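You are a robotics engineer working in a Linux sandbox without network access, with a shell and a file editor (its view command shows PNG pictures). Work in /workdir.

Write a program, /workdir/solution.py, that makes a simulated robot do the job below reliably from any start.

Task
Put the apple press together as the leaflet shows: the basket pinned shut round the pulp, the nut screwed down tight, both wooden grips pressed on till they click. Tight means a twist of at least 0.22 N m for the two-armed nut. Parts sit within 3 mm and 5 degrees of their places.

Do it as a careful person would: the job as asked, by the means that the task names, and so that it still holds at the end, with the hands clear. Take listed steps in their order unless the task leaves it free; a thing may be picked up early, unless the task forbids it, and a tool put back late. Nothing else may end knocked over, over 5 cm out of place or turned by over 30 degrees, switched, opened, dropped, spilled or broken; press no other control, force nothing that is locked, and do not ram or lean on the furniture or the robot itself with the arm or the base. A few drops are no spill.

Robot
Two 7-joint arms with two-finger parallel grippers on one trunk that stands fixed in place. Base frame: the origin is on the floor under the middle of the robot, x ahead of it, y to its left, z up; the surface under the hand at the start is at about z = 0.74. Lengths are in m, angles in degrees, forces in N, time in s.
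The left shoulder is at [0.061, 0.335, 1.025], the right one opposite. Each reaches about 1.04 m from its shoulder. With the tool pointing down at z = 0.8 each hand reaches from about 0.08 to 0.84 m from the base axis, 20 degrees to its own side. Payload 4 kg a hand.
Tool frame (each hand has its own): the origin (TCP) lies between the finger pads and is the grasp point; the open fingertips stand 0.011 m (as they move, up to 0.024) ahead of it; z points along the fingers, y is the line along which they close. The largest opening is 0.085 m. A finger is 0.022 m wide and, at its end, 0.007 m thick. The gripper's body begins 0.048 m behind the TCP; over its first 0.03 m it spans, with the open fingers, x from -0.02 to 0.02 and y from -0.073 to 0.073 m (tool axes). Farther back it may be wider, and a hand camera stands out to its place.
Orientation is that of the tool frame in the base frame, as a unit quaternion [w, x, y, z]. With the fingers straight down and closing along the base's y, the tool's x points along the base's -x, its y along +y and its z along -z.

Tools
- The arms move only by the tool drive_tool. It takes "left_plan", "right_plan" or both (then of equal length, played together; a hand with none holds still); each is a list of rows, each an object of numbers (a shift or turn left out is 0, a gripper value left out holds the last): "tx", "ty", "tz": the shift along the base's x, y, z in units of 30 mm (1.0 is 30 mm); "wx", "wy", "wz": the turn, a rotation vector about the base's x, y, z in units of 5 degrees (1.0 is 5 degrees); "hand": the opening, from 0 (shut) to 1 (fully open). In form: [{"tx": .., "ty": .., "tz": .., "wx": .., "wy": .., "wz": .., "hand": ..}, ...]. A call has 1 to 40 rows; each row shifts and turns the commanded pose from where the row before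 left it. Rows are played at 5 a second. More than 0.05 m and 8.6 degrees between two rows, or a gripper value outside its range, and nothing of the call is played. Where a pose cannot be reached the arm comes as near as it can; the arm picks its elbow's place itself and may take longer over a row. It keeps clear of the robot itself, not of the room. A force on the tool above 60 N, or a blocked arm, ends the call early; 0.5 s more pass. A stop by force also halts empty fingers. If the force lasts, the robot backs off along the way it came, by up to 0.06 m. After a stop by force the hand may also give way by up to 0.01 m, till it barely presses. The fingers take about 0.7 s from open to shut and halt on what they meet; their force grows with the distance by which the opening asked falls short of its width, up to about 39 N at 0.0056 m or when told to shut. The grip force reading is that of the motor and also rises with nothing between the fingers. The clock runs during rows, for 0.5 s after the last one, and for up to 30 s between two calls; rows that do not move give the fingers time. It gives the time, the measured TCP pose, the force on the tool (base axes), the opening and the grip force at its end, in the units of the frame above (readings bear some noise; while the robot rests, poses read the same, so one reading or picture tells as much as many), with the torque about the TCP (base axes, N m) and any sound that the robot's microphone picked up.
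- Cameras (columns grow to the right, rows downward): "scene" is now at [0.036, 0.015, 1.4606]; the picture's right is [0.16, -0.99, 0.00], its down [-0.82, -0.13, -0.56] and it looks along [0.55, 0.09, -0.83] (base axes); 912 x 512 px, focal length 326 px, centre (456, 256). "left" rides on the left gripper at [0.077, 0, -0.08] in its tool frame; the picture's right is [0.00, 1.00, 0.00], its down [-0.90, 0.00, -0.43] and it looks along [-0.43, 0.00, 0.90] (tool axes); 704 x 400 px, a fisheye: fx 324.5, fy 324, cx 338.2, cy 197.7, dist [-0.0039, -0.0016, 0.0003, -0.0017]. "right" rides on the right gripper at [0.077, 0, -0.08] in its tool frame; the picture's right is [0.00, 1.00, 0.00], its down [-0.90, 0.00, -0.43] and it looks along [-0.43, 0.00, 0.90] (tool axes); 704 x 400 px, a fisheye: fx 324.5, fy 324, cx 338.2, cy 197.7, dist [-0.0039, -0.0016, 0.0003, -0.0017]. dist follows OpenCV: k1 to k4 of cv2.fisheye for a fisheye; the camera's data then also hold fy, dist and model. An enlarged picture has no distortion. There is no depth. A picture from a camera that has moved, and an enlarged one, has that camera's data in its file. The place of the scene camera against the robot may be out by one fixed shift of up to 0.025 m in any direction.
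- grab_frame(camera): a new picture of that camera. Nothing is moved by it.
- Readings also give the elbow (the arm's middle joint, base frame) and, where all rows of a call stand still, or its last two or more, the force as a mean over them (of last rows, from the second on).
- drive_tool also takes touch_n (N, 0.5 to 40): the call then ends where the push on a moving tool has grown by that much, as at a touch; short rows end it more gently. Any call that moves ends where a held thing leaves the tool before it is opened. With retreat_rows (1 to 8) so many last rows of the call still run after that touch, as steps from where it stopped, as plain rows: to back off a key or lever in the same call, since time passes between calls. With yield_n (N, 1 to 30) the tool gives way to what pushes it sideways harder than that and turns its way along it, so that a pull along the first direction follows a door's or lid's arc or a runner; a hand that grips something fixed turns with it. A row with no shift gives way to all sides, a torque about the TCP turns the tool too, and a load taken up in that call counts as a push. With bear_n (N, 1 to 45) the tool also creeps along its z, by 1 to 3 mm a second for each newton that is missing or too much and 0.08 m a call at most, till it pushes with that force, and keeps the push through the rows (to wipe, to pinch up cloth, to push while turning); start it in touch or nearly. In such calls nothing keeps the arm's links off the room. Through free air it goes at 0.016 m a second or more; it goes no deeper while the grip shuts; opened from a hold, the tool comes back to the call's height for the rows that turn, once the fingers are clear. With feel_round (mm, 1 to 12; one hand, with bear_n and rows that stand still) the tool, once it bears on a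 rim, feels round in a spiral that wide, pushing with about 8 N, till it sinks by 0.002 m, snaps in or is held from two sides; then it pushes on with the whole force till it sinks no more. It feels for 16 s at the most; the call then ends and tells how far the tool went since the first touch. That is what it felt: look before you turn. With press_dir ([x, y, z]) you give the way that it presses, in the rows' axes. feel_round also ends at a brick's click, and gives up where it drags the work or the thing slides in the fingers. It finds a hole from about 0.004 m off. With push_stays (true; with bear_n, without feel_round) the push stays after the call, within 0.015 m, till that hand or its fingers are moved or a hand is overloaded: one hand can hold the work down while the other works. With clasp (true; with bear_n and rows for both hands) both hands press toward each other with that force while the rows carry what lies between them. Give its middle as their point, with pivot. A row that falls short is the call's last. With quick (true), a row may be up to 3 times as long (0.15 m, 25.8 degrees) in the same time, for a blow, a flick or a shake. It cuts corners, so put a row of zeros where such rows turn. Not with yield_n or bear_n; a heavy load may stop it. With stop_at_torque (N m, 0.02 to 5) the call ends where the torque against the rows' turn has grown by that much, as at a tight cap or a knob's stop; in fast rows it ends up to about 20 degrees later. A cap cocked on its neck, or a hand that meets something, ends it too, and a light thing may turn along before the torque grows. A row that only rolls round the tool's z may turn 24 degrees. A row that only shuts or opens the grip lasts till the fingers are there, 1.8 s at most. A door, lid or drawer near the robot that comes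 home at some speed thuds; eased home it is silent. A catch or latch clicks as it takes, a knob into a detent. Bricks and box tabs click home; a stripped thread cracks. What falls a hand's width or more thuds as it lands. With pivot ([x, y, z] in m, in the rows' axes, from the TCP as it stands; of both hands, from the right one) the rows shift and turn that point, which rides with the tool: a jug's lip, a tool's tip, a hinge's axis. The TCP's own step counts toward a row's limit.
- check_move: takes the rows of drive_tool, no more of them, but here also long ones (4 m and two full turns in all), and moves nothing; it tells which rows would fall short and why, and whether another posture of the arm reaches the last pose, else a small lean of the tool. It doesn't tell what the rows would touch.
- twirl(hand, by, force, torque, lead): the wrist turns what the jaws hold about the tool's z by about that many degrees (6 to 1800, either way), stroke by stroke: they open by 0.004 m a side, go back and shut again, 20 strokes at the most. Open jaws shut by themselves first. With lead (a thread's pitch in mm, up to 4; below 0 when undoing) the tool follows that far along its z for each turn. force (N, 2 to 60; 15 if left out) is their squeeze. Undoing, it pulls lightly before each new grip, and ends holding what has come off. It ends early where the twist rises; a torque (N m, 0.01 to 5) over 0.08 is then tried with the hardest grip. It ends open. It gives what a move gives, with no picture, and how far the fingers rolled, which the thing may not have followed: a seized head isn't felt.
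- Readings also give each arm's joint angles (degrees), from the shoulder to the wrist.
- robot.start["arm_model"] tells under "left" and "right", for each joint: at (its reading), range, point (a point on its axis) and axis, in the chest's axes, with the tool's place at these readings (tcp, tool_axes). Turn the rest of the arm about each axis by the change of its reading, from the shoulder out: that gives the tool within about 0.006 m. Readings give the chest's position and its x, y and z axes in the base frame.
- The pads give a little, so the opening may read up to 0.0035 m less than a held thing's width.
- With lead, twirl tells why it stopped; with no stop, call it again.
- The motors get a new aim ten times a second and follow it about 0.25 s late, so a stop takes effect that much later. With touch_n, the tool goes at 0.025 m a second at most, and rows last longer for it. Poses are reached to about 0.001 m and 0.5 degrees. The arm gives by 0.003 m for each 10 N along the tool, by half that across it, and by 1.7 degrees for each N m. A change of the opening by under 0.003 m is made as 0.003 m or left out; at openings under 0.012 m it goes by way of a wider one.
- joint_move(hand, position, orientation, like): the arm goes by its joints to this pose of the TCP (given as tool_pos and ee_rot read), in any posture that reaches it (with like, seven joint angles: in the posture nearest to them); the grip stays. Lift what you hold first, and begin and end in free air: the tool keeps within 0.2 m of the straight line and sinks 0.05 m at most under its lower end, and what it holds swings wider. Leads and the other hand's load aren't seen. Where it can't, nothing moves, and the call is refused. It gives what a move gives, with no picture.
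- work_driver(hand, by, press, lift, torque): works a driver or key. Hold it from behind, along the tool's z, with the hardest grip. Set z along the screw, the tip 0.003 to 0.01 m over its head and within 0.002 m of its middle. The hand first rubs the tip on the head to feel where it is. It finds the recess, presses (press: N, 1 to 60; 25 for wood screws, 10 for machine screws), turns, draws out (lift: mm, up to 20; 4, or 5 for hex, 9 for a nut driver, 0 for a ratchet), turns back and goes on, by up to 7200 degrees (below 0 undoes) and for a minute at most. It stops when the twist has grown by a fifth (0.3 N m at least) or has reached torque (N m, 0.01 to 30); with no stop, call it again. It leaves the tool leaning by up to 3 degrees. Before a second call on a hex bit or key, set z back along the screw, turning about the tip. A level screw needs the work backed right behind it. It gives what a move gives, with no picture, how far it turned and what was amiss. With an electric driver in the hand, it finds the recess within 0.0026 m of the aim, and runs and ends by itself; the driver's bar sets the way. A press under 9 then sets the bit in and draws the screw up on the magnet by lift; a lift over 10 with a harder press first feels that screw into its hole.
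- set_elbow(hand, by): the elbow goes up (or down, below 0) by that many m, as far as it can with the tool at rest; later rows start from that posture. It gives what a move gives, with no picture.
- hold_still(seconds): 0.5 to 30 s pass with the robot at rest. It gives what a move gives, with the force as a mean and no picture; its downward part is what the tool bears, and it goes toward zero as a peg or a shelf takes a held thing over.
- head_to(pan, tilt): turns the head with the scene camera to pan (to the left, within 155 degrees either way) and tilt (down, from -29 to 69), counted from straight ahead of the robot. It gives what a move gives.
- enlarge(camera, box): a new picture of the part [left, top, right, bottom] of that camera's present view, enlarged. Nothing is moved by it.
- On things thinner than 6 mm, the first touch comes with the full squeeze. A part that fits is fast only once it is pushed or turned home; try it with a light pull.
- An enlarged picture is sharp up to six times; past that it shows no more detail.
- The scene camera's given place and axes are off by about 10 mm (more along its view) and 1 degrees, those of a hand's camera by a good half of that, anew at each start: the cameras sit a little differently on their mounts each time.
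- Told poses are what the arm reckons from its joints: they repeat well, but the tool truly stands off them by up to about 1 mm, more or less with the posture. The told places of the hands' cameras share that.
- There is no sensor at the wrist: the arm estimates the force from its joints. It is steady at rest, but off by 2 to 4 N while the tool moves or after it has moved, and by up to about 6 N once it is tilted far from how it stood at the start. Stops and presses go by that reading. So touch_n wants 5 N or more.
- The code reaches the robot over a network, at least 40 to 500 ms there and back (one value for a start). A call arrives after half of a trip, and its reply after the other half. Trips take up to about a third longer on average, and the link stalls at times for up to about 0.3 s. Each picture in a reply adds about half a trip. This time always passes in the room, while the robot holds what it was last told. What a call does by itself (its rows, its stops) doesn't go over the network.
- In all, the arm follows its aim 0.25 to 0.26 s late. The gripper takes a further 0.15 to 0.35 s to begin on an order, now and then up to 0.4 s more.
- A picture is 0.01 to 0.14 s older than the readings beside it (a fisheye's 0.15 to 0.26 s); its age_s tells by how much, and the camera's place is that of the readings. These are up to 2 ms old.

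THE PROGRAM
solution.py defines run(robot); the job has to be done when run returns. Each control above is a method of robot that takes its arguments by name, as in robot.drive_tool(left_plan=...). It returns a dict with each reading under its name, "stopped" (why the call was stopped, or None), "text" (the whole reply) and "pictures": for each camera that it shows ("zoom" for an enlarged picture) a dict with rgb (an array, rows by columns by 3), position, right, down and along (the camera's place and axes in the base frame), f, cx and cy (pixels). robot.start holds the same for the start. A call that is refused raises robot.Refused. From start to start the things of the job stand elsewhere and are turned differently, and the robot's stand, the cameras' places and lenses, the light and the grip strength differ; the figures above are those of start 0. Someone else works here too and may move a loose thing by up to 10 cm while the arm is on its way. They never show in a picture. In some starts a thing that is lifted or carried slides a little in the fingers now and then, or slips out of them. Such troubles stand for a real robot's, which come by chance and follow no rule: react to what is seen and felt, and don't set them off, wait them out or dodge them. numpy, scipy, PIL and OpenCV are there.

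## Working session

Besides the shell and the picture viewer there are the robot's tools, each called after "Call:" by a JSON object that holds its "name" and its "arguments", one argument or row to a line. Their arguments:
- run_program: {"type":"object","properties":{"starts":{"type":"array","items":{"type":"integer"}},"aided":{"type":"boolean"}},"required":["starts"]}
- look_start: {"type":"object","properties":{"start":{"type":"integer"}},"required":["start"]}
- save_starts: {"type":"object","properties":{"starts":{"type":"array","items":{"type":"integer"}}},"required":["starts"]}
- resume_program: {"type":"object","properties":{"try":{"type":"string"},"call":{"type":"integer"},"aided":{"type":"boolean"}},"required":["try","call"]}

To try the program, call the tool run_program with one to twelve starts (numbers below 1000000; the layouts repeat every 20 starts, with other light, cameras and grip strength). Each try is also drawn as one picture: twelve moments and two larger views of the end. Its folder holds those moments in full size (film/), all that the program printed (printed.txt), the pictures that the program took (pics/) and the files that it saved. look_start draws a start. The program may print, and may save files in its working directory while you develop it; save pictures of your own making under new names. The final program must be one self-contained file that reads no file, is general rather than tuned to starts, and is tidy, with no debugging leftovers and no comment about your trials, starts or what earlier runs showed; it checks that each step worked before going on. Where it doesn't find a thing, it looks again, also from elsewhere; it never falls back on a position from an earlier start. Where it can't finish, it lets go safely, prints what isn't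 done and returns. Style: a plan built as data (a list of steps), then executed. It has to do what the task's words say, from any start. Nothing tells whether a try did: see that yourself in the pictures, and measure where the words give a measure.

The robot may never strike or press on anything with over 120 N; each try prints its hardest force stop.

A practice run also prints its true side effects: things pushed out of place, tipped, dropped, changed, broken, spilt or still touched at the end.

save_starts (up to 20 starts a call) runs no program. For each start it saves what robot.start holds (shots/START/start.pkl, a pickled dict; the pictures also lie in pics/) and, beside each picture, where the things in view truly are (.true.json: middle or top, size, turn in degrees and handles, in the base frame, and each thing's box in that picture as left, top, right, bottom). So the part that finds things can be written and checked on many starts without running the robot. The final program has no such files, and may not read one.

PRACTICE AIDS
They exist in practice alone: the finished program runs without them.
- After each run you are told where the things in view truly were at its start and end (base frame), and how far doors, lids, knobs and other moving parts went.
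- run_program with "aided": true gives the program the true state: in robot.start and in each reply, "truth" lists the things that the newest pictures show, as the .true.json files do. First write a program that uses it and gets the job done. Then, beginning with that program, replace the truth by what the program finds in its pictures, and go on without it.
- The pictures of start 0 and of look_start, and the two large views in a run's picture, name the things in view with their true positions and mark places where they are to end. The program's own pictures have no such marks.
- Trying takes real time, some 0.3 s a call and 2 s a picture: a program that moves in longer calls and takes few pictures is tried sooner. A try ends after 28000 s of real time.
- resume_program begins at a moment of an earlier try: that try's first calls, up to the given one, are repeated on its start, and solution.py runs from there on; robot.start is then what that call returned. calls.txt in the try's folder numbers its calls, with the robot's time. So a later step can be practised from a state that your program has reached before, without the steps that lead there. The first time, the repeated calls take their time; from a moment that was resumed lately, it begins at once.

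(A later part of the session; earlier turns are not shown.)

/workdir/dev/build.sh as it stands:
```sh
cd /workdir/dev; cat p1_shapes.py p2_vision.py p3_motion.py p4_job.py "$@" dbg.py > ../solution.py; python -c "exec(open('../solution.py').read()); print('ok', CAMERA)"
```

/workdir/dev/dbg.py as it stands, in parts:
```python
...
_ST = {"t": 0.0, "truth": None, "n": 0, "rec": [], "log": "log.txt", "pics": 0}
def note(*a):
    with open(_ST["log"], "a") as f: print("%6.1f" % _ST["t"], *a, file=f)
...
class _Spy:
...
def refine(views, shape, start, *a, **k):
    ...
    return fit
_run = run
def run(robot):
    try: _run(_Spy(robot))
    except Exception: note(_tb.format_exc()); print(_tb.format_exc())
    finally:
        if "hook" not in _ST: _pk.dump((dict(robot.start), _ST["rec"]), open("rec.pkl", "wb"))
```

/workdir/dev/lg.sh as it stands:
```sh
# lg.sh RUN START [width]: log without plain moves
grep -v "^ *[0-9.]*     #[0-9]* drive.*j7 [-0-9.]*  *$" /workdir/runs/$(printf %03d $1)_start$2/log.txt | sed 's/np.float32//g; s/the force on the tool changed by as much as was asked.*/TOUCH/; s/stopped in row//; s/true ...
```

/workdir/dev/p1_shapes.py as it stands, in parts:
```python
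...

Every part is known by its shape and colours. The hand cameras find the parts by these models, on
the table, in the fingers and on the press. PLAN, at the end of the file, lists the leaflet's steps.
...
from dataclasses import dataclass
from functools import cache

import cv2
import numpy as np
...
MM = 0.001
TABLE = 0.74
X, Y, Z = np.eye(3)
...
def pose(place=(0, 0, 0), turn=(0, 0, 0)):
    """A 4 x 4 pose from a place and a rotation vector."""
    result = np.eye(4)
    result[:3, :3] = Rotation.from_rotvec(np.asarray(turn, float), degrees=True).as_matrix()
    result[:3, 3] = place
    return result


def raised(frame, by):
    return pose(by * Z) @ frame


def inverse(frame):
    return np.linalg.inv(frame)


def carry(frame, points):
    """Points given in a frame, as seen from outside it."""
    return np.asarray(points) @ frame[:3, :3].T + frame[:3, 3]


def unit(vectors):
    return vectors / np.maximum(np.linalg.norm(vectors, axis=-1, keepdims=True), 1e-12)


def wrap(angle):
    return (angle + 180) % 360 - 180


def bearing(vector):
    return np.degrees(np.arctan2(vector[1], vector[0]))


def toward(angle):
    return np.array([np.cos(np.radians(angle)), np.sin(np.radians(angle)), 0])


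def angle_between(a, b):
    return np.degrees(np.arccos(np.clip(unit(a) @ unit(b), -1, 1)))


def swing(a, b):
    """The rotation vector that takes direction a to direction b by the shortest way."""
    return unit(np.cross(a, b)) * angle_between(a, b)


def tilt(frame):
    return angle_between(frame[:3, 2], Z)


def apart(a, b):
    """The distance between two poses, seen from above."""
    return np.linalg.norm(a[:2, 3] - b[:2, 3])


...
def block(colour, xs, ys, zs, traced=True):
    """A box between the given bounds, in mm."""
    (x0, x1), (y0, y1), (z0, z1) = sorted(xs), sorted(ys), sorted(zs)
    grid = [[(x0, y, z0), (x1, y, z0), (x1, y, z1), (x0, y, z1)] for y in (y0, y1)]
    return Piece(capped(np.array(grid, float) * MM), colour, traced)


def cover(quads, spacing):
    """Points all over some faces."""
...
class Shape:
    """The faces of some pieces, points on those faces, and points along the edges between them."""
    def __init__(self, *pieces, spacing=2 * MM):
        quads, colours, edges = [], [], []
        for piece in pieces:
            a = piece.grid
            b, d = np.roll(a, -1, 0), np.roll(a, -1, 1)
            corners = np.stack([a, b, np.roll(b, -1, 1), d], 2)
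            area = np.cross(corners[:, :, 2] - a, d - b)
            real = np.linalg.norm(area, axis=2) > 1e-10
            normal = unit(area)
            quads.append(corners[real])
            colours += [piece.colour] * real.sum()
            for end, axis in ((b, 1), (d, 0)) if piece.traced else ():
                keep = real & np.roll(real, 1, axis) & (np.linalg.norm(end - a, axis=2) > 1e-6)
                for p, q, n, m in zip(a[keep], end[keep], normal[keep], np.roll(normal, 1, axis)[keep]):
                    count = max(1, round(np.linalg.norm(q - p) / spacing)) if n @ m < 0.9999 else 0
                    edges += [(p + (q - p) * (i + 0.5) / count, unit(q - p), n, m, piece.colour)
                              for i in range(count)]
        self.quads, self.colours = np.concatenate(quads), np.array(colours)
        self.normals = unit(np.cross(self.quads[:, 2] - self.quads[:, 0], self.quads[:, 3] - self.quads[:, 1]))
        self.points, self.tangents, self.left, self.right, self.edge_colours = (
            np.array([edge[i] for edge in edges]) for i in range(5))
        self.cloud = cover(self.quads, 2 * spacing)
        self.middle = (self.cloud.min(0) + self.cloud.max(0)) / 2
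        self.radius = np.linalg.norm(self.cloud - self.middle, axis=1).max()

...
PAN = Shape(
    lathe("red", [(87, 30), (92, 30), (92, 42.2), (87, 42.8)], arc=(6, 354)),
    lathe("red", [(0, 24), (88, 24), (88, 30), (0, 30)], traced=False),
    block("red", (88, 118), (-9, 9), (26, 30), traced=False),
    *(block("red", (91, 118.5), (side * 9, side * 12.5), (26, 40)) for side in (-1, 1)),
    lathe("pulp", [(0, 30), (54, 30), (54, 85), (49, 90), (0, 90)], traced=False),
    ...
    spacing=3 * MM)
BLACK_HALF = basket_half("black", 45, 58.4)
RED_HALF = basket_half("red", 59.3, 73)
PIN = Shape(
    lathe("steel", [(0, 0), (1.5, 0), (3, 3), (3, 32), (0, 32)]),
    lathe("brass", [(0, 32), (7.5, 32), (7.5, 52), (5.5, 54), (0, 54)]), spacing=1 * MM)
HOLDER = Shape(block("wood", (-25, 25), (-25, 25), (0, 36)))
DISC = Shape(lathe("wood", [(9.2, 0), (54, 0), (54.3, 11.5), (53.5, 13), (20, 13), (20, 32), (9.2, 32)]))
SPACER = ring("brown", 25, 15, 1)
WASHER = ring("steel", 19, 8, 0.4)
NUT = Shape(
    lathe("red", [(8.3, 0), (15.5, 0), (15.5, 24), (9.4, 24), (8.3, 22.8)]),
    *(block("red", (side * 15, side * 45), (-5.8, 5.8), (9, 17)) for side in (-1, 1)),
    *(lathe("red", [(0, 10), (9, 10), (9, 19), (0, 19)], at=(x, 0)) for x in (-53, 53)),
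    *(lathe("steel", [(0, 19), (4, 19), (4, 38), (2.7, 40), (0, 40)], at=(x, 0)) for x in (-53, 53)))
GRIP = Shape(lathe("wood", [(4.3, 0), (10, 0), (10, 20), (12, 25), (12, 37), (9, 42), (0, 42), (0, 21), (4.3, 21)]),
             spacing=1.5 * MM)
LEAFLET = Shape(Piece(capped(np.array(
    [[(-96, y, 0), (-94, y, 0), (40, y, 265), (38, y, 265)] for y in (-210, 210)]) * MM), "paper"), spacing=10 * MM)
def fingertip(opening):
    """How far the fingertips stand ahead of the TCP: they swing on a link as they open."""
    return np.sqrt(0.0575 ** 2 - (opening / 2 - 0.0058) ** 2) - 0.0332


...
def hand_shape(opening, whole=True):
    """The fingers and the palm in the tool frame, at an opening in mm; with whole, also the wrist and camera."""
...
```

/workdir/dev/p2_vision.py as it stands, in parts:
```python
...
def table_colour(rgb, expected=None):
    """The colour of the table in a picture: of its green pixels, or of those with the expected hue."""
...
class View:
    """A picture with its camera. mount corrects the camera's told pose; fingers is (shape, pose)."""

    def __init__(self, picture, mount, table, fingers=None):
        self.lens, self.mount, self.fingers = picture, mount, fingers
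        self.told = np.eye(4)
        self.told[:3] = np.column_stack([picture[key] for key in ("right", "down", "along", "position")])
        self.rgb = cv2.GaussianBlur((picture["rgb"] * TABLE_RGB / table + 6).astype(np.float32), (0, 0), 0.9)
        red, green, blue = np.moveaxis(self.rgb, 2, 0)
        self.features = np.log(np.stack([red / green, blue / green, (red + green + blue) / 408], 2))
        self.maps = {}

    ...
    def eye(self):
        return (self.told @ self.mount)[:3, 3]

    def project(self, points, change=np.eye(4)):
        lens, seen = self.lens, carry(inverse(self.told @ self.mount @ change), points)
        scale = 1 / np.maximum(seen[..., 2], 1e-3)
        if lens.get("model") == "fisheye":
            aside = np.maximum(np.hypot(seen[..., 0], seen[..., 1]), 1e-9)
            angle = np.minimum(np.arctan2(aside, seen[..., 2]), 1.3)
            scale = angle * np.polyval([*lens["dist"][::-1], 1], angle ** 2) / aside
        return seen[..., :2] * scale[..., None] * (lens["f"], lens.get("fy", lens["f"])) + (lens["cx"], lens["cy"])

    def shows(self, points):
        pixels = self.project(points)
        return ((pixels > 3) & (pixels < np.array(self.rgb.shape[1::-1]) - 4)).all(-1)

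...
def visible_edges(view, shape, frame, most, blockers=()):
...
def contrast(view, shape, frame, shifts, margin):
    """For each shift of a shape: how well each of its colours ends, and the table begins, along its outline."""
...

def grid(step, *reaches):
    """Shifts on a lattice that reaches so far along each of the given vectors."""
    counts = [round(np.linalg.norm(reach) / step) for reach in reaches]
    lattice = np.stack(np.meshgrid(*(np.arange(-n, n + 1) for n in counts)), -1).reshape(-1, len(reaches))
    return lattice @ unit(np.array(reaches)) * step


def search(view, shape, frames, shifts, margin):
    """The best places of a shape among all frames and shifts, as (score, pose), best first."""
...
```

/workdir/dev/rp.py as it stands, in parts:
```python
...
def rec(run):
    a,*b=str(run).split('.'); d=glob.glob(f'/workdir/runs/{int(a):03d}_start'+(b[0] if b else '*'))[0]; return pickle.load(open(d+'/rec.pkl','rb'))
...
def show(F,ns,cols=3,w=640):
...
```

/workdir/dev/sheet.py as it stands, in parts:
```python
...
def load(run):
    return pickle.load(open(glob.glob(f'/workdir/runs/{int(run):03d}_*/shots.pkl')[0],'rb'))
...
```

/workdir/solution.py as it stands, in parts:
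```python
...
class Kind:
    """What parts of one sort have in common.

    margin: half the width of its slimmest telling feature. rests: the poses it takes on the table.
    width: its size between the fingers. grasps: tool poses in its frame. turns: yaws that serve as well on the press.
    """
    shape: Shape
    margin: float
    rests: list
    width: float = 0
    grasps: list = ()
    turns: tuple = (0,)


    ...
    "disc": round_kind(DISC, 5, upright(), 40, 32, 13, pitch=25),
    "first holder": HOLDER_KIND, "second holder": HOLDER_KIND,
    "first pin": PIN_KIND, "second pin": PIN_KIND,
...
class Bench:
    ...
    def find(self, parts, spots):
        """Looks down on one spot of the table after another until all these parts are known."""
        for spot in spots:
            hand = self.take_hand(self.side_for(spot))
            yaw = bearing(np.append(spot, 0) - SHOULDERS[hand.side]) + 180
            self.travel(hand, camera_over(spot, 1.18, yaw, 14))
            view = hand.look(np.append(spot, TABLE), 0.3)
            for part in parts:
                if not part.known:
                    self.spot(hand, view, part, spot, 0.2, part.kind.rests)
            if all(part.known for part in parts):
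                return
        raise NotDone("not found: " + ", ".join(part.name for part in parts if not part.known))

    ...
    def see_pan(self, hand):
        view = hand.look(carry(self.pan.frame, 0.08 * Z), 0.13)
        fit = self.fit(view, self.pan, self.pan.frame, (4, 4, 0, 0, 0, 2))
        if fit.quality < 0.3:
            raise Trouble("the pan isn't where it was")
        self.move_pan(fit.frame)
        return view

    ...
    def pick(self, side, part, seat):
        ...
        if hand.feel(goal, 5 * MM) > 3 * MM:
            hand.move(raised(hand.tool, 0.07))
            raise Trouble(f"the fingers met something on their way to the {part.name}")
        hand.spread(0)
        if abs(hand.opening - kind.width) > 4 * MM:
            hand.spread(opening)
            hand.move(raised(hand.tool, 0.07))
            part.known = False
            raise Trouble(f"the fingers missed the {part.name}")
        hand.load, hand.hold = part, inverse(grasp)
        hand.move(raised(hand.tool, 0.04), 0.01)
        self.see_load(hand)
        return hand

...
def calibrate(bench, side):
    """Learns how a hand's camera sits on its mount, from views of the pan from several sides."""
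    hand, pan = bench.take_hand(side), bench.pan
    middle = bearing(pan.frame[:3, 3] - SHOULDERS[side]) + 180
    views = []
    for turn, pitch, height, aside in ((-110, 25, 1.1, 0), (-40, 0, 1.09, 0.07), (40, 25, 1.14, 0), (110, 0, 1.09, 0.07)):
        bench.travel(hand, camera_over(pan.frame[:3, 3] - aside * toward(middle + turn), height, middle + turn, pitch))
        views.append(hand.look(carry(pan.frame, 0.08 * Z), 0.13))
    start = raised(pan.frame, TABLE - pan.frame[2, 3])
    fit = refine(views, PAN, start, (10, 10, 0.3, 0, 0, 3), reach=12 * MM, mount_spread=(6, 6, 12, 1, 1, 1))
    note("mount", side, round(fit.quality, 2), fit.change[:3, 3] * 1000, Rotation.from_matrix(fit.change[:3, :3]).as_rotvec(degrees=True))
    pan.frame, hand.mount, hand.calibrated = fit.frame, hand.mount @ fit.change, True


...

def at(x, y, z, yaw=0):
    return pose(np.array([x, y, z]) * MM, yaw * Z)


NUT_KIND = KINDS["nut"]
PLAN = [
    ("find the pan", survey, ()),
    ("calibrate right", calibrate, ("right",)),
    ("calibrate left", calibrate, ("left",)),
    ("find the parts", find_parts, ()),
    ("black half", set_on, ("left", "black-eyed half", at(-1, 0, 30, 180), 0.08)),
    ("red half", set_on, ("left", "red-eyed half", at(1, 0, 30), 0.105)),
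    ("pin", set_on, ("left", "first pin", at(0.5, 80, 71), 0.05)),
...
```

View /workdir/start0/pics/000_scene.png

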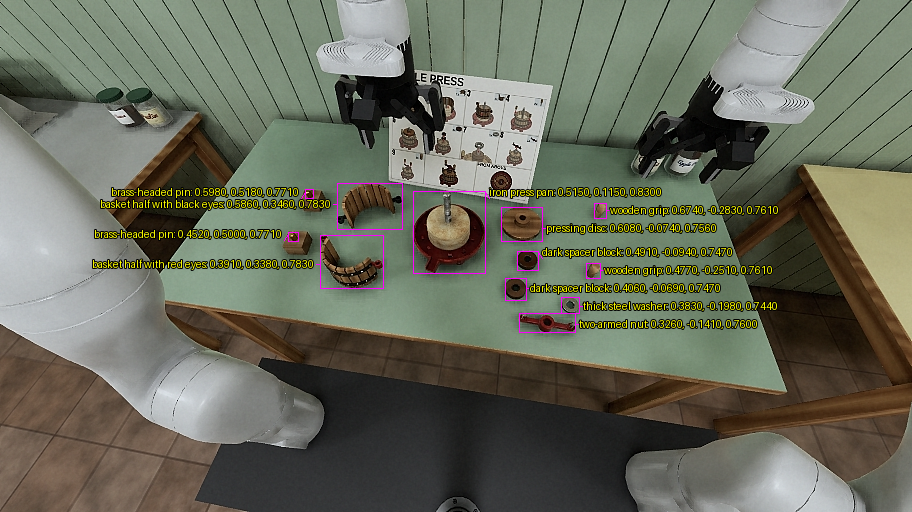

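```bash
cd /workdir; sh dev/lg.sh 13 2 170 | sed -n 150,420p | grep -v "fit #\|cand"; cat runs/013_start2/printed.txt; tail -3 runs/013_start2/calls.txt | cut -c1-200
```

```text
 227.2 hold red-eyed half [0.87 0.86 0.61] hold [59.2 -5.9 89. ]
 229.8       TRUTH basket half with red eyes [406.  89. 813.] tilt 0 yaw 115.0 foot 0.77
 234.0 sits red-eyed half 0.91 [-2.36  0.63 -0.02] 1.4216370825607634 -0.27782388205229036
 234.0 STEP pin 0
 241.1 confirm first pin 0.3 1.0
 246.9     #111 drive l [455.  512.6 804.5] yaw -145.9 lean 0.2 F [-0.4, -0.4, 2.9] w 0.035 j7 -3.2 {'touch_n': 6} 
 251.0 hold first pin [0.96 0.94 0.56] hold [-0.6  0.7 60.3]
 260.4 hold first pin [0.83 0.83 0.61] hold [-0.6 -0.3 61.1]
 268.8     #121 drive l [466.6  29.6 871.1] yaw 114.7 lean 0.2 F [-0.8, 0.3, 3.2] w 0.0148 j7 16.7 {'touch_n': 6} [" 19 (left hand): TOUCH
 268.8 rest first pin (0, 0) [ 1.12 -0.06 -0.88]
 268.8 hold first pin [0.94 0.95 0.65] hold [-0.4 -0.4 61.2]
 271.5       TRUTH brass-headed pin [466.  29. 838.] tilt 0 yaw 165.0 foot 0.811
 275.9 sits first pin 0.93 [ 1.36 -0.06 -0.04] 1.5855904038949504 -0.3348190548357665
 275.9 STEP pin 0
 282.2 confirm second pin 0.31 1.0
 288.1     #131 drive l [675.8 402.3 802.5] yaw -171.5 lean 0.0 F [-0.6, 0.4, 1.2] w 0.0357 j7 -1.5 {'touch_n': 6} 
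 292.2 hold second pin [0.94 0.94 0.53] hold [ 0.2  0.6 58.5]
 297.1 hold second pin [0.95 0.95 0.51] hold [-0.2 -0.3 59.1]
 305.7     #139 drive l [397.4 174.  869.3] yaw 115.2 lean 0.5 F [-1.2, -0.6, 2.3] w 0.0148 j7 27.6 {'touch_n': 6} [" 19 (left hand): TOUCH
 305.7 rest second pin (0, 0) [-0.06  0.34 -0.68]
 305.7 hold second pin [0.95 0.94 0.61] hold [-0.3 -0.1 59.1]
 308.6       TRUTH brass-headed pin [397. 174. 838.] tilt 0 yaw -172.0 foot 0.811
 312.7 sits second pin 0.99 [ 0.92  1.52 -0.15] 1.8621255083394974 -0.07098577858270425
 312.7 STEP disc 0
 324.1 confirm disc 0.83 0.91
 326.6       TRUTH pressing disc [ 548. -173.  756.] tilt 0 yaw -88.0 foot 0.74
 330.0     #150 drive r [ 540.5 -105.3  779.9] yaw -157.9 lean 24.9 F [0.9, 2.8, -2.4] w 0.06 j7 80.6 {'touch_n': 6} 
 336.1 TROUBLE the fingers missed the disc
 336.1 STEP disc 1
 338.9 confirm disc 0.86 0.94
 345.2 confirm disc 0.79 0.92
 351.1     #161 drive r [ 542.  -178.3  779.9] yaw -159.3 lean 25.2 F [0.6, 2.2, -1.4] w 0.0608 j7 96.2 {'touch_n': 6} 
 355.6 hold disc [0.97 0.96 0.97] hold [-6.  -0.9 39.5]
 362.7 hold disc [0.96 0.96 0.96] hold [-6.7 -0.8 38.8]
 375.6     #170 drive r [425.7  99.8 869.9] yaw -154.5 lean 25.4 F [1.3, 0.6, -1.7] w 0.038 j7 16.5 {'touch_n': 6} [" 40 (right hand): TOUCH
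 375.6 rest disc (0, 0) [0.71 0.31 1.28]
 375.6 hold disc [0.99 0.99 0.99] hold [-6.7 -1.1 40.3]
 378.1       TRUTH pressing disc [432. 103. 846.] tilt 0 yaw -83.0 foot 0.83
 382.2 sits disc 0.99 [ 0.66  0.6  -2.2 ] 0.26251565317877307 -0.18488255821582703
 382.2 STEP spacer 0
 388.6 confirm first spacer 0.36 0.97
 394.4     #180 drive r [ 448.3 -169.   763.9] yaw -151.5 lean 0.2 F [-1.1, 0.6, -1.3] w 0.0703 j7 55.6 {'touch_n': 6} 
 398.8 hold first spacer [0.95 0.96 0.51] hold [-0.3  0.4 23.8]
 405.6 hold first spacer [0.96 0.97 0.56] hold [-1.   0.4 24. ]
 416.0     #189 drive r [431.1 102.2 886.3] yaw -170.2 lean 0.3 F [0.4, 0.8, -0.6] w 0.0498 j7 -7.4 {'touch_n': 6} [" 30 (right hand): TOUCH
 416.0 rest first spacer (0, 0) [0.52 0.04 0.46]
 416.0 hold first spacer [0.93 0.93 0.54] hold [-1.   0.2 24. ]
 418.9       TRUTH dark spacer block [432. 102. 870.] tilt 0 yaw -116.0 foot 0.862
 423.4 sits first spacer 0.81 [0.34 0.64 0.73] 0.9686994641705884 0.20157527252716134
 423.4 STEP spacer 0
 429.6 confirm second spacer 0.49 0.97
 435.7     #199 drive r [450.2 -70.8 762.3] yaw -139.1 lean 0.2 F [0.9, 1.9, 0.6] w 0.0707 j7 44.8 {'touch_n': 6} 
 440.3 hold second spacer [0.98 0.98 0.57] hold [-0.5  0.3 22.6]
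 446.4 hold second spacer [0.95 0.96 0.59] hold [-1.   0.4 22.1]
 456.1     #208 drive r [431.4 101.7 899.6] yaw -170.4 lean 0.2 F [0.7, 0.3, 0.7] w 0.0486 j7 -12.0 {'touch_n': 6} [" 25 (right hand): TOUCH
 456.1 rest second spacer (0, 0) [ 0.54 -0.48  0.61]
 456.1 hold second spacer [0.93 0.93 0.64] hold [-0.8 -0.4 22.2]
 458.9       TRUTH dark spacer block [432. 102. 885.] tilt 0 yaw -122.0 foot 0.877
 463.1 sits second spacer 0.78 [0.9  0.37 0.88] 2.0622379109348 -0.04720153312603637
 463.1 STEP washer 0
 470.0 confirm washer 0.55 0.95
 476.0     #218 drive r [ 396.9 -259.9  763.7] yaw -166.6 lean 0.0 F [-0.6, 0.9, -1.3] w 0.0581 j7 55.3 {'touch_n': 6} 
 480.6 hold washer [0.97 0.47 0.46] hold [ 0.8  1.2 23.7]
 488.1 hold washer [0.95 0.53 0.5 ] hold [ 0.9  1.3 23.5]
 496.6     #227 drive r [432.9 102.1 915.9] yaw -170.7 lean 0.6 F [0.2, 0.8, 0.2] w 0.0372 j7 -13.3 {'touch_n': 6} [" 19 (right hand): TOUCH
 496.6 rest washer (0, 0) [ 0.51 -0.39  0.49]
 496.6 hold washer [0.93 0.95 0.  ] hold [ 1.   1.  24.2]
 499.1       TRUTH thick steel washer [432. 102. 896.] tilt 0 yaw -106.0 foot 0.892
 503.1 sits washer 0.96 [0.81 0.02 2.07] 0.33747680544659237 -0.013033348683061406
 503.1 STEP nut 0
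 508.9 confirm nut 0.76 0.82
 515.0     #237 drive r [ 368.5 -124.2  766.4] yaw -110.4 lean 0.2 F [0.5, 0.6, -0.8] w 0.0505 j7 74.2 {'touch_n': 6} 
 519.7 hold nut [0.79 0.77 0.57] hold [ 1.2  0.2 27.4]
 526.6 hold nut [0.79 0.77 0.59] hold [ 0.5  0.9 27.6]
 534.1     #246 drive r [431.  102.  938.4] yaw -170.6 lean 0.2 F [-0.5, 0.5, 0.4] w 0.0304 j7 -15.5 {'touch_n': 6} [" 14 (right hand): TOUCH
 534.1 rest nut (0, 0) [-0.75 -0.17 -1.08]
 534.1 hold nut [0.82 0.77 0.63] hold [ 0.7  0.6 27. ]
 537.1       TRUTH two-armed nut [432. 102. 932.] tilt 0 yaw -171.0 foot 0.912
 541.3 sits nut 0.92 [-0.08  0.13 -1.52] 1.173986388767453 -0.8852919975720264
 541.3 STEP screw 0
 551.2     #254 drive r [431.4 101.7 953.2] yaw -129.9 lean 0.1 F [0.2, 2.3, -0.4] w 0.046 j7 20.7 {'touch_n': 6} 
 616.5       TRUTH two-armed nut [432. 102. 927.] tilt 0 yaw 3.0 foot 0.907
 616.5     #255 twirl r [431.  101.8 948.4] yaw 39.4 lean 0.6 F [-0.2, 1.8, 0.9] w 0.0471 j7 -149.6 {'by': 1800, 'force': 20, 'torque': 0.33, 'lead': 2} ['fingers rolled:
 676.9       TRUTH two-armed nut [432. 102. 923.] tilt 0 yaw 4.0 foot 0.903
 676.9     #256 twirl r [431.3 102.2 944.7] yaw 39.6 lean 0.8 F [0.2, 1.3, -0.4] w 0.0471 j7 -149.4 {'by': 1800, 'force': 20, 'torque': 0.33, 'lead': 2} ['fingers rolled:
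 742.1     #257 twirl r [431.  102.3 941.9] yaw -161.4 lean 0.7 F [-0.7, 0.5, -0.1] w 0.0471 j7 4.2 {'by': 1800, 'force': 20, 'torque': 0.33, 'lead': 2} ['fingers rolled:
 748.6 STEP grip 0
 755.2       TRUTH apple pips jar [ 895. -535.  795.] tilt 0 yaw -82.0 foot 0.74
 755.2 confirm first grip 0.96 0.86
 761.2     #266 drive r [ 621.7 -225.1  774.4] yaw 169.2 lean 0.2 F [0.9, 0.5, -0.6] w 0.0441 j7 20.8 {'touch_n': 6} 
 765.8 hold first grip [0.9  0.9  0.56] hold [ 0.3  0.7 35.5]
 772.7 hold first grip [0.89 0.72 0.73] hold [ 0.6  0.4 35.3]
 780.2     #275 drive r [482.2  86.6 956.1] yaw -152.9 lean 1.7 F [0.2, 1.9, 0.7] w 0.0228 j7 14.3 {'touch_n': 6} [" 15 (right hand): TOUCH
 780.2 rest first grip (0, 0) [-0.03  0.2   3.25]
 780.2 hold first grip [0.92 0.72 0.71] hold [ 0.3  0.3 35. ]
 783.7     #277 drive r [483.2  87.9 950.7] yaw -152.7 lean 1.8 F [-1.0, 1.8, 16.5] w 0.0224 j7 14.8 {'bear_n': 19} ['heard: snap']
 785.6       TRUTH wooden grip [481.  87. 941.] tilt 0 yaw -46.0 foot 0.92
 790.4 sits first grip 0.84 [-0.17  0.3  -0.11] 0.17176481651265782 0.02660531908904259
 790.4 STEP grip 0
 797.3 confirm second grip 0.93 0.87
 803.4     #286 drive r [ 667.1 -278.6  775.1] yaw -170.2 lean 0.3 F [0.2, 1.1, 0.5] w 0.0441 j7 37.1 {'touch_n': 6} 
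 807.4 hold second grip [0.91 0.93 0.63] hold [-0.5  0.7 36.3]
 815.1 hold second grip [0.86 0.8  0.6 ] hold [-0.6  0.6 35.9]
 821.3     #295 drive r [380.9 117.9 972.4] yaw -167.5 lean 1.1 F [0.9, 1.6, 0.5] w 0.0232 j7 -10.9 {'touch_n': 6} [" 9 (right hand): TOUCH
 821.3 rest second grip (0, 0) [ 0.44  0.22 18.89]
 821.3 hold second grip [0.89 0.88 0.68] hold [-0.9  0.6 36.2]
 823.8 hold second grip [0.89 0.82 0.63] hold [-0.9  0.6 35.9]
 830.4     #301 drive r [380.5 117.3 956.9] yaw -167.5 lean 1.7 F [-0.1, 1.7, -0.2] w 0.0232 j7 -9.6 {'touch_n': 6} [" 11 (right hand): TOUCH
 830.4 rest second grip (0, 0) [ 0.2  -0.24  3.43]
 830.4 hold second grip [0.85 0.82 0.68] hold [-0.7  0.6 36.1]
 833.9     #303 drive r [382.  117.6 949.5] yaw -167.5 lean 2.2 F [-0.3, -1.9, 15.2] w 0.0228 j7 -8.9 {'bear_n': 19} ['heard: snap']
 835.8       TRUTH wooden grip [382. 117. 941.] tilt 0 yaw -52.0 foot 0.92
 840.4 sits second grip 0.9 [-0.25 -0.18 -0.96] 0.16115322084031194 0.6859364032718662
306 840.4 s drive_tool
307 840.8 s enlarge
308 845.9 s drive_tool
```

```bash
cd /workdir; for s in 3 4 6 8 9 10 11 13; do echo "== $s"; sh dev/lg.sh 13 $s 190 | grep -n "TROUBLE\|NOTDONE\|left the tool\|thud" | cut -c1-260; done
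```

```text
== 3
== 4
171: 223.9     #122 drive l [495.1 248.3 897.3] yaw -133.8 lean 0.1 F [-1.4, 0.2, -1.4] w 0.0 j7 -38.3  [' 8 (left hand): the held thing left the tool; the commanded pose is now the measured one
172: 223.9 TROUBLE the second pin slipped out of the fingers
183: 243.6 TROUBLE the fingers missed the second pin
193: 262.5 TROUBLE the fingers missed the second pin
203: 281.8 TROUBLE the fingers missed the second pin
263: 378.9 NOTDONE not found: second spacer
== 6
120: 146.8     #79 drive l [309.7 285.5 994.5] yaw 85.8 lean 24.7 F [-0.4, 1.0, -1.1] w 0.0 j7 123.1  [' 5 (left hand): the held thing left the tool; the commanded pose is now the measured one']
121: 146.8 TROUBLE the red-eyed half slipped out of the fingers
124: 150.7     #80 drive l [ 315.5  284.8 1084.2] yaw 168.6 lean 14.1 F [0.6, 0.7, -0.2] w 0.0 j7 30.5  ['heard: thud, thud, thud']
127: 166.0 NOTDONE not found: red-eyed half
== 8
286: 396.2     #216 drive r [ 292.9 -126.2  969.6] yaw -87.6 lean 0.4 F [0.1, -1.6, -1.4] w 0.0 j7 45.7  [' 6 (right hand): the held thing left the tool; the commanded pose is now the measured o
287: 396.2 TROUBLE the nut slipped out of the fingers
296: 416.1 TROUBLE the fingers missed the nut
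304: 435.2 TROUBLE the fingers missed the nut
322: 475.9 TROUBLE the fingers missed the nut
== 9
== 10
== 11
223: 332.2 TROUBLE the fingers missed the first spacer
== 13
100: 128.3 TROUBLE the fingers missed the black-eyed half
363: 704.2     #288 drive r [544.1  17.1 998.7] yaw -117.1 lean 0.8 F [1.7, -1.0, 0.5] w 0.0 j7 23.4  ['heard: thud', ' 9 (right hand): the held thing left the tool; the commanded pose is now th
364: 704.2 TROUBLE the second grip slipped out of the fingers
386: 718.5 TROUBLE the fingers met something on their way to the second grip
423: 739.3 TROUBLE the right arm was stopped on its way
488: 758.8 TROUBLE the fingers met something on their way to the second grip
```

```bash
cd /workdir; grep " M \|wrist" runs/015_start2/log.txt | cut -c1-260 | tail -18; python - <<'E'
import pickle
s=pickle.load(open('/workdir/shots/0/start.pkl','rb'))
for side in ('left','right'):
    m=s['arm_model'][side]
    print(side, [j['range'] for j in (m['joints'] if 'joints' in m else m)])
print(s.keys())
E
sh dev/lg.sh 13 8 200 | grep TRUTH | tail -5; sh dev/lg.sh 13 4 200 | grep "TRUTH brass" | tail -3
```

```text
 670.7 M 7 None [-0.06, 0.26, -0.25] yaw 140.85 [0.8, 0.2, -0.7] nut -171.0 0 [0.904, 0.944] pan -65.0 [0.419, 0.096, 0.83]
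 685.7 M 8 None [0.04, 0.21, -0.09] yaw 140.74 [0.7, 0.5, -0.8] nut 9.0 0 [0.903, 0.943] pan -65.0 [0.419, 0.096, 0.83]
 700.7 M 9 None [0.06, 0.25, 0.0] yaw 140.85 [0.9, 0.4, -0.4] nut -171.0 0 [0.902, 0.942] pan -65.0 [0.419, 0.096, 0.83]
 715.9 M 10 None [-0.1, 0.06, -0.04] yaw 140.74 [-0.7, 1.4, 0.8] nut 9.0 0 [0.901, 0.941] pan -65.0 [0.419, 0.096, 0.83]
 731.8 M 11 None [-0.05, 0.19, 0.0] yaw 140.85 [1.4, 0.9, -1.1] nut -171.0 0 [0.9, 0.94] pan -65.0 [0.419, 0.097, 0.83]
 744.8 M 12 stopped in row 6 (right hand): the torque grew by the amount asked; the commanded pose is now the measured one [-0.19, 0.01, -0.07] yaw -74.73 [0.6, -0.4, 0.4] nut 146.0 0 [0.9, 0.94] pan -74.0 [0.418, 0.099, 0.83]
 759.2 M 0 [ 0.1   0.04 -0.11] 0.01 yaw -74.73 [0.2, -0.4, 0.3] nut 146.0 0 [0.9, 0.94] pan -74.0 [0.418, 0.099, 0.83]
 773.5 M -5 [ 0.09  0.15 -0.06] 0.01 yaw -69.80 [1.0, -0.6, -0.6] nut 146.0 0 [0.9, 0.94] pan -74.0 [0.418, 0.099, 0.83]
 787.9 M -5 [-0.24 -0.14 -0.08] 0.0 yaw -64.68 [-1.1, 1.4, 0.4] nut 146.0 0 [0.9, 0.94] pan -74.0 [0.418, 0.099, 0.83]
 802.4 M 2 [-0.21  0.11 -0.02] 0.01 yaw -66.74 [0.4, 1.2, -0.4] nut 146.0 0 [0.9, 0.94] pan -74.0 [0.418, 0.099, 0.83]
 816.7 M 2 [-0.13  0.24 -0.08] 0.01 yaw -68.56 [1.2, 0.7, -0.8] nut 146.0 0 [0.9, 0.94] pan -74.0 [0.418, 0.099, 0.83]
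 831.1 M 2 [-0.12  0.04 -0.15] 0.01 yaw -70.62 [0.1, 0.5, -1.2] nut 146.0 0 [0.9, 0.94] pan -74.0 [0.418, 0.099, 0.83]
 845.5 M 2 [-0.25  0.14 -0.12] 0.01 yaw -72.43 [0.7, 1.6, -0.3] nut 146.0 0 [0.9, 0.94] pan -74.0 [0.418, 0.099, 0.83]
 860.0 M 2 [-0.08  0.08 -0.09] 0.01 yaw -74.73 [-0.1, 0.5, 0.9] nut 146.0 0 [0.9, 0.94] pan -74.0 [0.418, 0.099, 0.83]
 874.3 M 2 [-0.12  0.13 -0.1 ] 0.01 yaw -76.76 [0.0, 0.3, -1.3] nut 146.0 0 [0.9, 0.94] pan -74.0 [0.418, 0.099, 0.83]
 889.0 M 2 [-0.26  0.17 -0.08] 0.01 yaw -78.55 [0.4, 1.4, 0.7] nut 146.0 0 [0.9, 0.94] pan -74.0 [0.418, 0.099, 0.83]
 903.5 M 2 [-0.32  0.11 -0.08] 0.01 yaw -80.34 [0.3, 1.9, 0.3] nut 146.0 0 [0.9, 0.94] pan -74.0 [0.418, 0.099, 0.83]
 918.7 M 2 [-0.06  0.06  0.32] 0.04 yaw -81.97 [-0.6, 0.6, -0.3] nut 145.0 0 [0.9, 0.94] pan -75.0 [0.418, 0.099, 0.83]
 414.7       TRUTH two-armed nut [ 429. -122.  755.] tilt 90 yaw -95.0 foot 0.74
 517.6       TRUTH two-armed nut [ 452. -110.  755.] tilt 90 yaw 142.0 foot 0.74
 527.7       TRUTH cassia jar [ 883. -435.  795.] tilt 0 yaw -102.0 foot 0.74
 550.6       TRUTH wooden grip [473.  81. 871.] tilt 30 yaw -22.0 foot 0.847
 587.2       TRUTH wooden grip [496. 164. 871.] tilt 33 yaw -42.0 foot 0.845
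 203.0       TRUTH brass-headed pin [504.  16. 838.] tilt 0 yaw 77.0 foot 0.811
 223.9       TRUTH brass-headed pin [543. 219. 754.] tilt 95 yaw 88.0 foot 0.743
 226.8       TRUTH brass-headed pin [545. 223. 747.] tilt 90 yaw 71.0 foot 0.737Traceback (most recent call last):
  File "<stdin>", line 5, in <module>
TypeError: string indices must be integers, not 'str'
```

```bash
cd /workdir; python - <<'E'
import pickle
s=pickle.load(open('/workdir/shots/0/start.pkl','rb'))
print(str(s['arm_model']['left'])[:1500]); print(list(s.keys()))
E
cat dev/sheet.py; ls runs/013_start2/film; ls runs/013_start2/pics | head -3
```

```text
{'at': [8.3, 13.88, -21.39, 77.01, 5.04, 90.06, 150.86], 'range': [[-175.0, 175.0], [-126.0, 126.0], [-175.0, 175.0], [2.0, 145.0], [-175.0, 175.0], [-117.0, 117.0], [-175.0, 175.0]], 'point': [[0.06, 0.33, -0.1284], [0.0608, 0.3353, 0.0], [0.1116, 0.3343, 0.2042], [0.1585, 0.3215, 0.409], [0.3375, 0.2145, 0.4097], [0.43, 0.1628, 0.4098], [0.4298, 0.1628, 0.2423]], 'axis': [[0.0, 0.0, -1.0], [0.1444, 0.9895, 0.0], [0.2374, -0.0346, 0.9708], [0.4848, 0.8703, -0.0875], [0.8736, -0.4866, 0.0005], [0.4866, 0.8736, 0.0004], [-0.0002, 0.0006, -1.0]], 'slides': [False, False, False, False, False, False, False], 'tcp': [0.4298, 0.1629, 0.1003], 'tool_axes': [[-1.0, -0.0005, 0.0002], [-0.0005, 1.0, 0.0006], [-0.0002, 0.0006, -1.0]]}
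['stopped', 'text', 'time_s', 'left_tool_pos', 'left_ee_rot', 'left_ft_force', 'left_moment', 'left_grip_width', 'left_grasp_force', 'left_joint angles', 'left_elbow', 'right_tool_pos', 'right_ee_rot', 'right_ft_force', 'right_moment', 'right_grip_width', 'right_grasp_force', 'right_joint angles', 'right_elbow', 'chest position', 'chest axes', 'head pan, tilt', 'pictures', 'arm_model']
import sys,pickle,cv2,numpy as np,glob
def load(run):
    return pickle.load(open(glob.glob(f'/workdir/runs/{int(run):03d}_*/shots.pkl')[0],'rb'))
def sheet(ims,cols,out='/tmp/a.png',w=704,h=400):
    ims=[cv2.resize(np.ascontiguousarray(i),(w,h),interpolation=cv2.INTER_AREA) for i in ims]
    while len(ims)%cols: ims.append(np.zeros_like(ims[0]))
    cv2.imwrite(out,np.vstack([np.hstack(ims[i:i+cols]) for i in range(0,len(ims),cols)])[:,:,::-1])
if __name__=='__main__':
    S=load(sys.argv[1]); idx=[int(i) for i in sys.argv[3].split(',')] if len(sys.argv)>3 else range(len(S))
    sheet([S[i]['rgb'] for i in idx],int(sys.argv[2]))
00_0s.png
01_23s.png
02_70s.png
03_92s.png
04_119s.png
05_157s.png
06_227s.png
07_285s.png
08_356s.png
09_444s.png
10_742s.png
11_846s.png
000_left.json
000_left.png
000_right.json
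```

```bash
cd /workdir/dev; cat > t9.py <<'E'
from rp import *
import re
def T(r,side):
    w,x,y,z=r[side+'_ee_rot']; return pose(r[side+'_tool_pos'],Rotation.from_quat([x,y,z,w]).as_rotvec(degrees=True))
n=0
for s in (3,9,10,11,12,13):
    st,R=rec(f'13.{s}'); last={}
    for i,(name,k,r) in enumerate(R):
        if name!='drive_tool': continue
        side='left' if 'left_plan' in k else 'right'
        rows=k[side+'_plan']; sh=np.array([[row.get(a,0) for a in ('tx','ty','tz')] for row in rows]).sum(0)*.03
        if side in last and n<14:
            p,oor=last[side]
            if oor or 'out of reach' in r['text']:
                n+=1; print(s,i,'prev oor',oor,'now','out of reach' in r['text'],np.round((T(r,side)[:3,3]-p-sh)*1000,1),[l[:230] for l in r['text'].split('\n') if 'reach' in l][:1])
        last[side]=(T(r,side)[:3,3],'out of reach' in r['text'])
E
python t9.py; cd ..; cat runs/013_start{2,3,4,5,8,9,10,11,13}/log.txt | grep "fit.* PAN q" | awk '{print $6}' | sort | uniq -c | tr '\n' ' '
```

```text
3 5 prev oor False now True [ -9.5 -29.3   5. ] ['right hand out of reach, approached as far as the arm can: row 17 (row 17: joint 6 at its end (1 is at the shoulder); short by 0.032 m and 3.0 degrees)']
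3 6 prev oor True now True [ -9.6 -29.2   5.2] ['right hand out of reach, approached as far as the arm can: row 1 (row 1: joint 6 at its end (1 is at the shoulder); short by 0.03 m and 3.0 degrees)']
3 8 prev oor True now False [-0.   0.4 -0.9] []
3 273 prev oor False now True [ -2.8 -29.1  -0.5] ['right hand out of reach, approached as far as the arm can: row 11 (row 11: joint 4 at its end (1 is at the shoulder); short by 0.028 m and 0.0 degrees)']
3 274 prev oor True now True [ -3.  -25.2  15.6] ['right hand out of reach, approached as far as the arm can: row 1 (row 1: joint 4 at its end (1 is at the shoulder); short by 0.012 m and 0.0 degrees)']
3 277 prev oor True now True [ -3.9 -23.8  -0.2] ['right hand out of reach, approached as far as the arm can: row 1 (row 1: joint 4 at its end (1 is at the shoulder); short by 0.024 m and 1.0 degrees)']
3 278 prev oor True now False [-0.5 -7.9 24.7] []
3 283 prev oor False now True [ -0.5 -10.4  -0.1] ['right hand out of reach, approached as far as the arm can: row 1 (row 1: joint 4 at its end (1 is at the shoulder); short by 0.011 m and 2.0 degrees)']
3 284 prev oor True now False [-0.3 -7.7 24.4] []
3 289 prev oor False now True [-1.6 -7.8 -0.2] ['right hand out of reach, approached as far as the arm can: row 1 (row 1: joint 4 at its end (1 is at the shoulder); short by 0.008 m and 1.0 degrees)']
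3 290 prev oor True now False [-1.4 -5.3 23.4] []
3 297 prev oor False now True [ -1.8   0.6 -64.5] ['right hand out of reach, approached as far as the arm can: row 2 (row 2: joint 4 at its end (1 is at the shoulder); short by 0.011 m and 0.0 degrees)']
3 298 prev oor True now True [ -0.5  -1.3 -15.7] ['right hand out of reach, approached as far as the arm can: row 1 (row 1: joint 4 at its end (1 is at the shoulder); short by 0.016 m and 0.0 degrees)']
3 299 prev oor True now False [-0.4 -0.5 -0.1] []
      1 0.61       2 0.63       1 0.65       2 0.66       2 0.68       5 0.69       5 0.70      16 0.71      13 0.72      12 0.73      12 0.74      15 0.75      17 0.76      18 0.77      23 0.78      23 0.79      22 0.80      12 0.81      13 0.82       6 0.83       9 0.84       3 0.85       2 0.87       1 0.89       1 0.91       1 0.92       3 0.94       2 0.95       2 0.96       1 0.97       3 0.98       2 1.00 
```

```bash
cd /workdir/dev; mkdir -p old; cp p1_shapes.py p2_vision.py p3_motion.py p4_job.py dbg.py old/
python - <<'E'
s=open('p1_shapes.py').read()
s=s.replace('''from functools import cache
''','''from functools import cache
from itertools import pairwise
''')
s=s.replace('''def raised(frame, by):
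    return pose(by * Z) @ frame
''','''def at(x, y, z, yaw=0):
    """A level pose, in mm."""
    return pose(np.array([x, y, z]) * MM, yaw * Z)


def raised(frame, by):
    return pose(by * Z) @ frame


def levelled(frame, height):
    return raised(frame, height - frame[2, 3])
''')
s=s.replace('''        self.cloud = cover(self.quads, 2 * spacing)
        self.middle = (self.cloud.min(0) + self.cloud.max(0)) / 2
''','''        self.corners, self.cloud = self.quads.reshape(-1, 3), cover(self.quads, 2 * spacing)
        self.middle = (self.corners.min(0) + self.corners.max(0)) / 2
''')
s=s.replace('''BLACK_HALF = basket_half''','''SPOUT = Shape(block("red", (95, 118.5), (-12.5, 12.5), (26, 40)))
BLACK_HALF = basket_half''')
open('p1_shapes.py','w').write(s)
s=open('p2_vision.py').read()
a=s.index('        scale = 1 / np.maximum(seen'); b=s.index('    def shows')
s=s[:a]+'''        return seen[..., :2] / np.maximum(seen[..., 2:], MM) * lens["f"] + (lens["cx"], lens["cy"])

'''+s[b:]
s=s.replace('''"""A picture with its camera. mount''','''"""An enlarged picture with its camera. mount''').replace("def __init__(self, picture, mount, table, fingers=None):","def __init__(self, picture, mount, table, fingers):")
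s=s.replace('''def grid(step, *reaches):
    """Shifts on a lattice that reaches so far along each of the given vectors."""
    counts = [round(np.linalg.norm(reach) / step) for reach in reaches]
    lattice = np.stack(np.meshgrid(*(np.arange(-n, n + 1) for n in counts)), -1).reshape(-1, len(reaches))
    return lattice @ unit(np.array(reaches)) * step
''','''def grid(reach=0, step=1):
    """Level shifts on a square lattice that reaches so far each way."""
    ticks = step * np.arange(-round(reach / step), round(reach / step) + 1)
    return np.stack(np.meshgrid(ticks, ticks, 0), -1).reshape(-1, 3)
''')
s+='''

def locate_pan(views, around, reach):
    """The pan's pose, to a few mm, from pictures whose cameras may disagree by as much."""
    places = [search(view, PAN, [around], grid(reach, 3 * MM), 6 * MM)[0][1][:3, 3] for view in views]
    spout = max(range(0, 360, 3), key=lambda yaw: sum(
        contrast(view, SPOUT, pose(place, yaw * Z), grid(), 5 * MM)[0] for view, place in zip(views, places)))
    return pose(np.mean(places, 0), spout * Z)
'''
open('p2_vision.py','w').write(s)
E
cat > p3_motion.py <<'E'


# ---------------------------------------------------------------------------------------- hands

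SHOULDERS = {"left": np.array([0.061, 0.335, 1.025]), "right": np.array([0.061, -0.335, 1.025])}
UPPER_ARM, FOREARM, WRIST_TO_TCP = 0.4208, 0.3143, 0.3095
CAMERA = pose((0.077, 0, -0.08)) @ pose(turn=-25.5 * Y) @ pose(turn=90 * Z)
WIDEST = 0.085


class Trouble(Exception):
    """Something went wrong; another attempt may mend it."""


def pointing(yaw, pitch=0):
    """The tool pointing down with its camera toward yaw + 180; pitch leans its body away from the camera."""
    return pose(turn=yaw * Z) @ pose(turn=(180 + pitch) * Y)


def backed(tool, by):
    return tool @ pose(-by * Z)


def camera_over(point, height, yaw, pitch):
    """The tool's pose that has its camera straight over a point, at a height."""
    tool = pointing(yaw, pitch)
    return pose(np.array([point[0], point[1], height]) - (tool @ CAMERA)[:3, 3]) @ tool


def lean_and_yaw(tool):
    lean = swing(-Z, tool[:3, 2])
    return lean, bearing(-(pose(turn=-lean) @ tool)[:3, 0])


def drive_row(start, end):
    shift = (end[:3, 3] - start[:3, 3]) / 0.03
    turn = Rotation.from_matrix(end[:3, :3] @ start[:3, :3].T).as_rotvec(degrees=True) / 5
    return dict(zip(("tx", "ty", "tz", "wx", "wy", "wz"), map(float, (*shift, *turn))))


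class Hand:
    """One arm with its gripper and camera. readings is shared by both hands and holds the newest reply.

    load is the part in the fingers, hold its pose in the tool frame; snaps counts the snaps heard.
    """

    def __init__(self, robot, side, readings):
        self.robot, self.side, self.readings = robot, side, readings
        self.shoulder = SHOULDERS[side]
        self.mount = np.eye(4)
        self.table = table_colour(readings["pictures"][side]["rgb"])
        self.load = self.hold = None
        self.snaps = 0

    @property
    def tool(self):
        w, x, y, z = self.readings[f"{self.side}_ee_rot"]
        return pose(self.readings[f"{self.side}_tool_pos"], Rotation.from_quat([x, y, z, w]).as_rotvec(degrees=True))

    @property
    def opening(self):
        return self.readings[f"{self.side}_grip_width"]

    @property
    def body(self):
        """Points all over the hand and its load, in the tool frame."""
        points = hand_shape(round(self.opening / MM)).cloud
        return np.concatenate([points, carry(self.hold, self.load.shape.cloud)]) if self.load else points

    def easy_yaw(self, point):
        """The tool's yaw over a point that leaves the last joint in the middle of its range."""
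        return bearing(point[:2] - self.shoulder[:2]) + 180

    def wrist(self, tool):
        """Roughly how far the last joint stands from the middle of its range at a pose."""
        return wrap(lean_and_yaw(tool)[1] - self.easy_yaw(tool[:3, 3]))

    def strain(self, tool):
        """How hard a pose is on the arm; over 2 it is too near the end of its reach or of a joint's range."""
        line = backed(tool, WRIST_TO_TCP)[:3, 3] - self.shoulder
        stretch, along = np.linalg.norm(line), unit(line)
        cosine = np.clip((FOREARM ** 2 + stretch ** 2 - UPPER_ARM ** 2) / (2 * FOREARM * stretch), -1, 1)
        forearm = cosine * along - np.sqrt(1 - cosine ** 2) * unit(Z - along * along[2])
        bend, roll = angle_between(forearm, tool[:3, 2]), self.wrist(tool)
        return (((stretch - 0.495) / 0.21) ** 8 + ((bend - 62) / 45) ** 8 + (roll / 130) ** 8
                + (roll / 300) ** 2 + stretch ** 2)

    def call(self, control, **arguments):
        """Calls a control of the robot, and notices when the load is lost."""
        try:
            reply = getattr(self.robot, control)(**arguments)
        except self.robot.Refused as refusal:
            raise Trouble(f"{control} was refused: {refusal}") from refusal
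        self.readings.update(reply)
        self.snaps += any("heard" in line and "snap" in line for line in reply["text"].splitlines())
        if part := self.load:
            part.frame = self.tool @ self.hold
            if self.opening < 3 * MM or "left the tool" in reply["text"]:
                self.load, part.known = None, False
                raise Trouble(f"the {part.name} slipped out of the fingers")
        return reply

    def drive(self, rows, **options):
        return self.call("drive_tool", **{f"{self.side}_plan": rows}, **options)

    def path(self, start, goal, step):
        """Poses along a straight line, turning the way round that the wrist's range allows."""
        (lean, yaw), (last_lean, last_yaw) = lean_and_yaw(start), lean_and_yaw(goal)
        shift, turn = goal[:3, 3] - start[:3, 3], wrap(last_yaw - yaw)
        if abs(turn) > 20:
            joint = self.readings[f"{self.side}_joint angles"][6] * (1 if self.side == "right" else -1)
            rough = self.wrist(goal) - joint
            turn = rough + wrap(turn - rough)
        count = int(max(np.linalg.norm(shift) / step, (abs(turn) + np.linalg.norm(last_lean - lean)) / 8)) + 1
        return [pose(start[:3, 3] + k * shift, lean + k * (last_lean - lean)) @ pointing(yaw + k * turn)
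                for k in np.linspace(0, 1, count + 1)]

    def follow(self, goals, step, **options):
        """Goes straight from goal to goal and settles. Tells whether it got through without a stop."""
        poses = [self.tool]
        for goal in goals:
            poses += self.path(poses[-1], goal, step)[1:]
        rows = [drive_row(*pair) for pair in pairwise(poses + poses[-1:] * 2)]
        return not any(self.drive(rows[i:i + 40], **options)["stopped"] for i in range(0, len(rows), 40))

    def move(self, *goals, step=0.02):
        if not self.follow(goals, step):
            raise Trouble(f"the {self.side} arm was stopped on its way")

    def feel(self, goal, step=3 * MM, force=6):
        """Goes slowly toward a pose until it touches something. Gives the distance that is left."""
        self.follow([goal], step, touch_n=force)
        return np.linalg.norm(goal[:3, 3] - self.tool[:3, 3])

    def roll(self, by, **options):
        """Turns about the vertical. Tells whether it got through without a stop."""
        count = int(abs(by) / 6) + 1
        return not self.drive([{"wz": float(by / count / 5)}] * count + [{"wz": 0.0}], **options)["stopped"]

    def twist(self):
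        """The torque on the resting tool about the vertical, in N m."""
        return self.call("hold_still", seconds=0.5)[f"{self.side}_moment"][2]

    def spread(self, opening):
        self.load = None
        self.drive([{"hand": float(min(opening / WIDEST, 1))}])

    def look(self, point, half):
        """An enlarged picture that shows a point and so much room round it."""
        seen = carry(inverse(self.tool @ CAMERA), point)
        middle = (338, 198) + 324 * unit(seen[:2]) * np.radians(angle_between(seen, Z))
        size = np.clip(324 * np.arctan(half / np.linalg.norm(seen)), 45, 200)
        middle = np.clip(middle, size, np.array([704, 400]) - size)
        reply = self.call("enlarge", camera=self.side, box=[int(edge) for edge in (*middle - size, *middle + size)])
        picture = reply["pictures"]["zoom"]
        fingers = hand_shape(round(self.opening / MM), False), self.tool
        return View(picture, self.mount, table_colour(picture["rgb"], self.table), fingers)


class Room:
    """The free room over the table between some things, given as (shape, pose)."""

    def __init__(self, things):
        self.tree = cKDTree(np.concatenate([carry(frame, shape.cloud) for shape, frame in things] + [-Z[None]]))
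        self.crowdings = {}

    def gaps(self, points, most):
        return np.minimum(self.tree.query(points, distance_upper_bound=most)[0], most)

    def clear(self, tool, body, margin):
        """The lowest pose, from this one up, at which a body keeps a margin from everything."""
        while True:
            points = carry(tool, body)
            if min(self.gaps(points, margin).min(), points[:, 2].min() - TABLE) >= margin:
                return tool
            tool = raised(tool, 0.007)

    def crowding(self, tool, width, opening):
        """How cramped a hand is that opens from a width: 0 with room to spare, infinite where it would touch."""
        key = (*tool[:3].round(3).flat, width, opening)
        if key not in self.crowdings:
            self.crowdings[key] = np.inf
            corners = hand_shape(round(width / MM)).corners
            if min(carry(tool, corners)[:, 2] - 0.06 * (fingertip(width) - corners[:, 2])) > TABLE:
                cloud = hand_shape(round(opening / MM)).cloud
                gaps = self.gaps(carry(tool, cloud[cloud[:, 2] < fingertip(opening) - 6 * MM]), 0.015)
                if gaps.min() > 3 * MM:
                    self.crowdings[key] = 300 * ((0.015 - gaps) ** 2).sum()
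        return self.crowdings[key]
E
cat > p4_job.py <<'E'


# ---------------------------------------------------------------------------------------- parts

ROUND = range(0, 360, 15)


def resting(shape, turn=(0, 0, 0), yaws=ROUND, lift=0):
    """Poses of a turned shape on the table, with its middle over the origin."""
    frame = pose(turn=turn) @ pose(-shape.middle)
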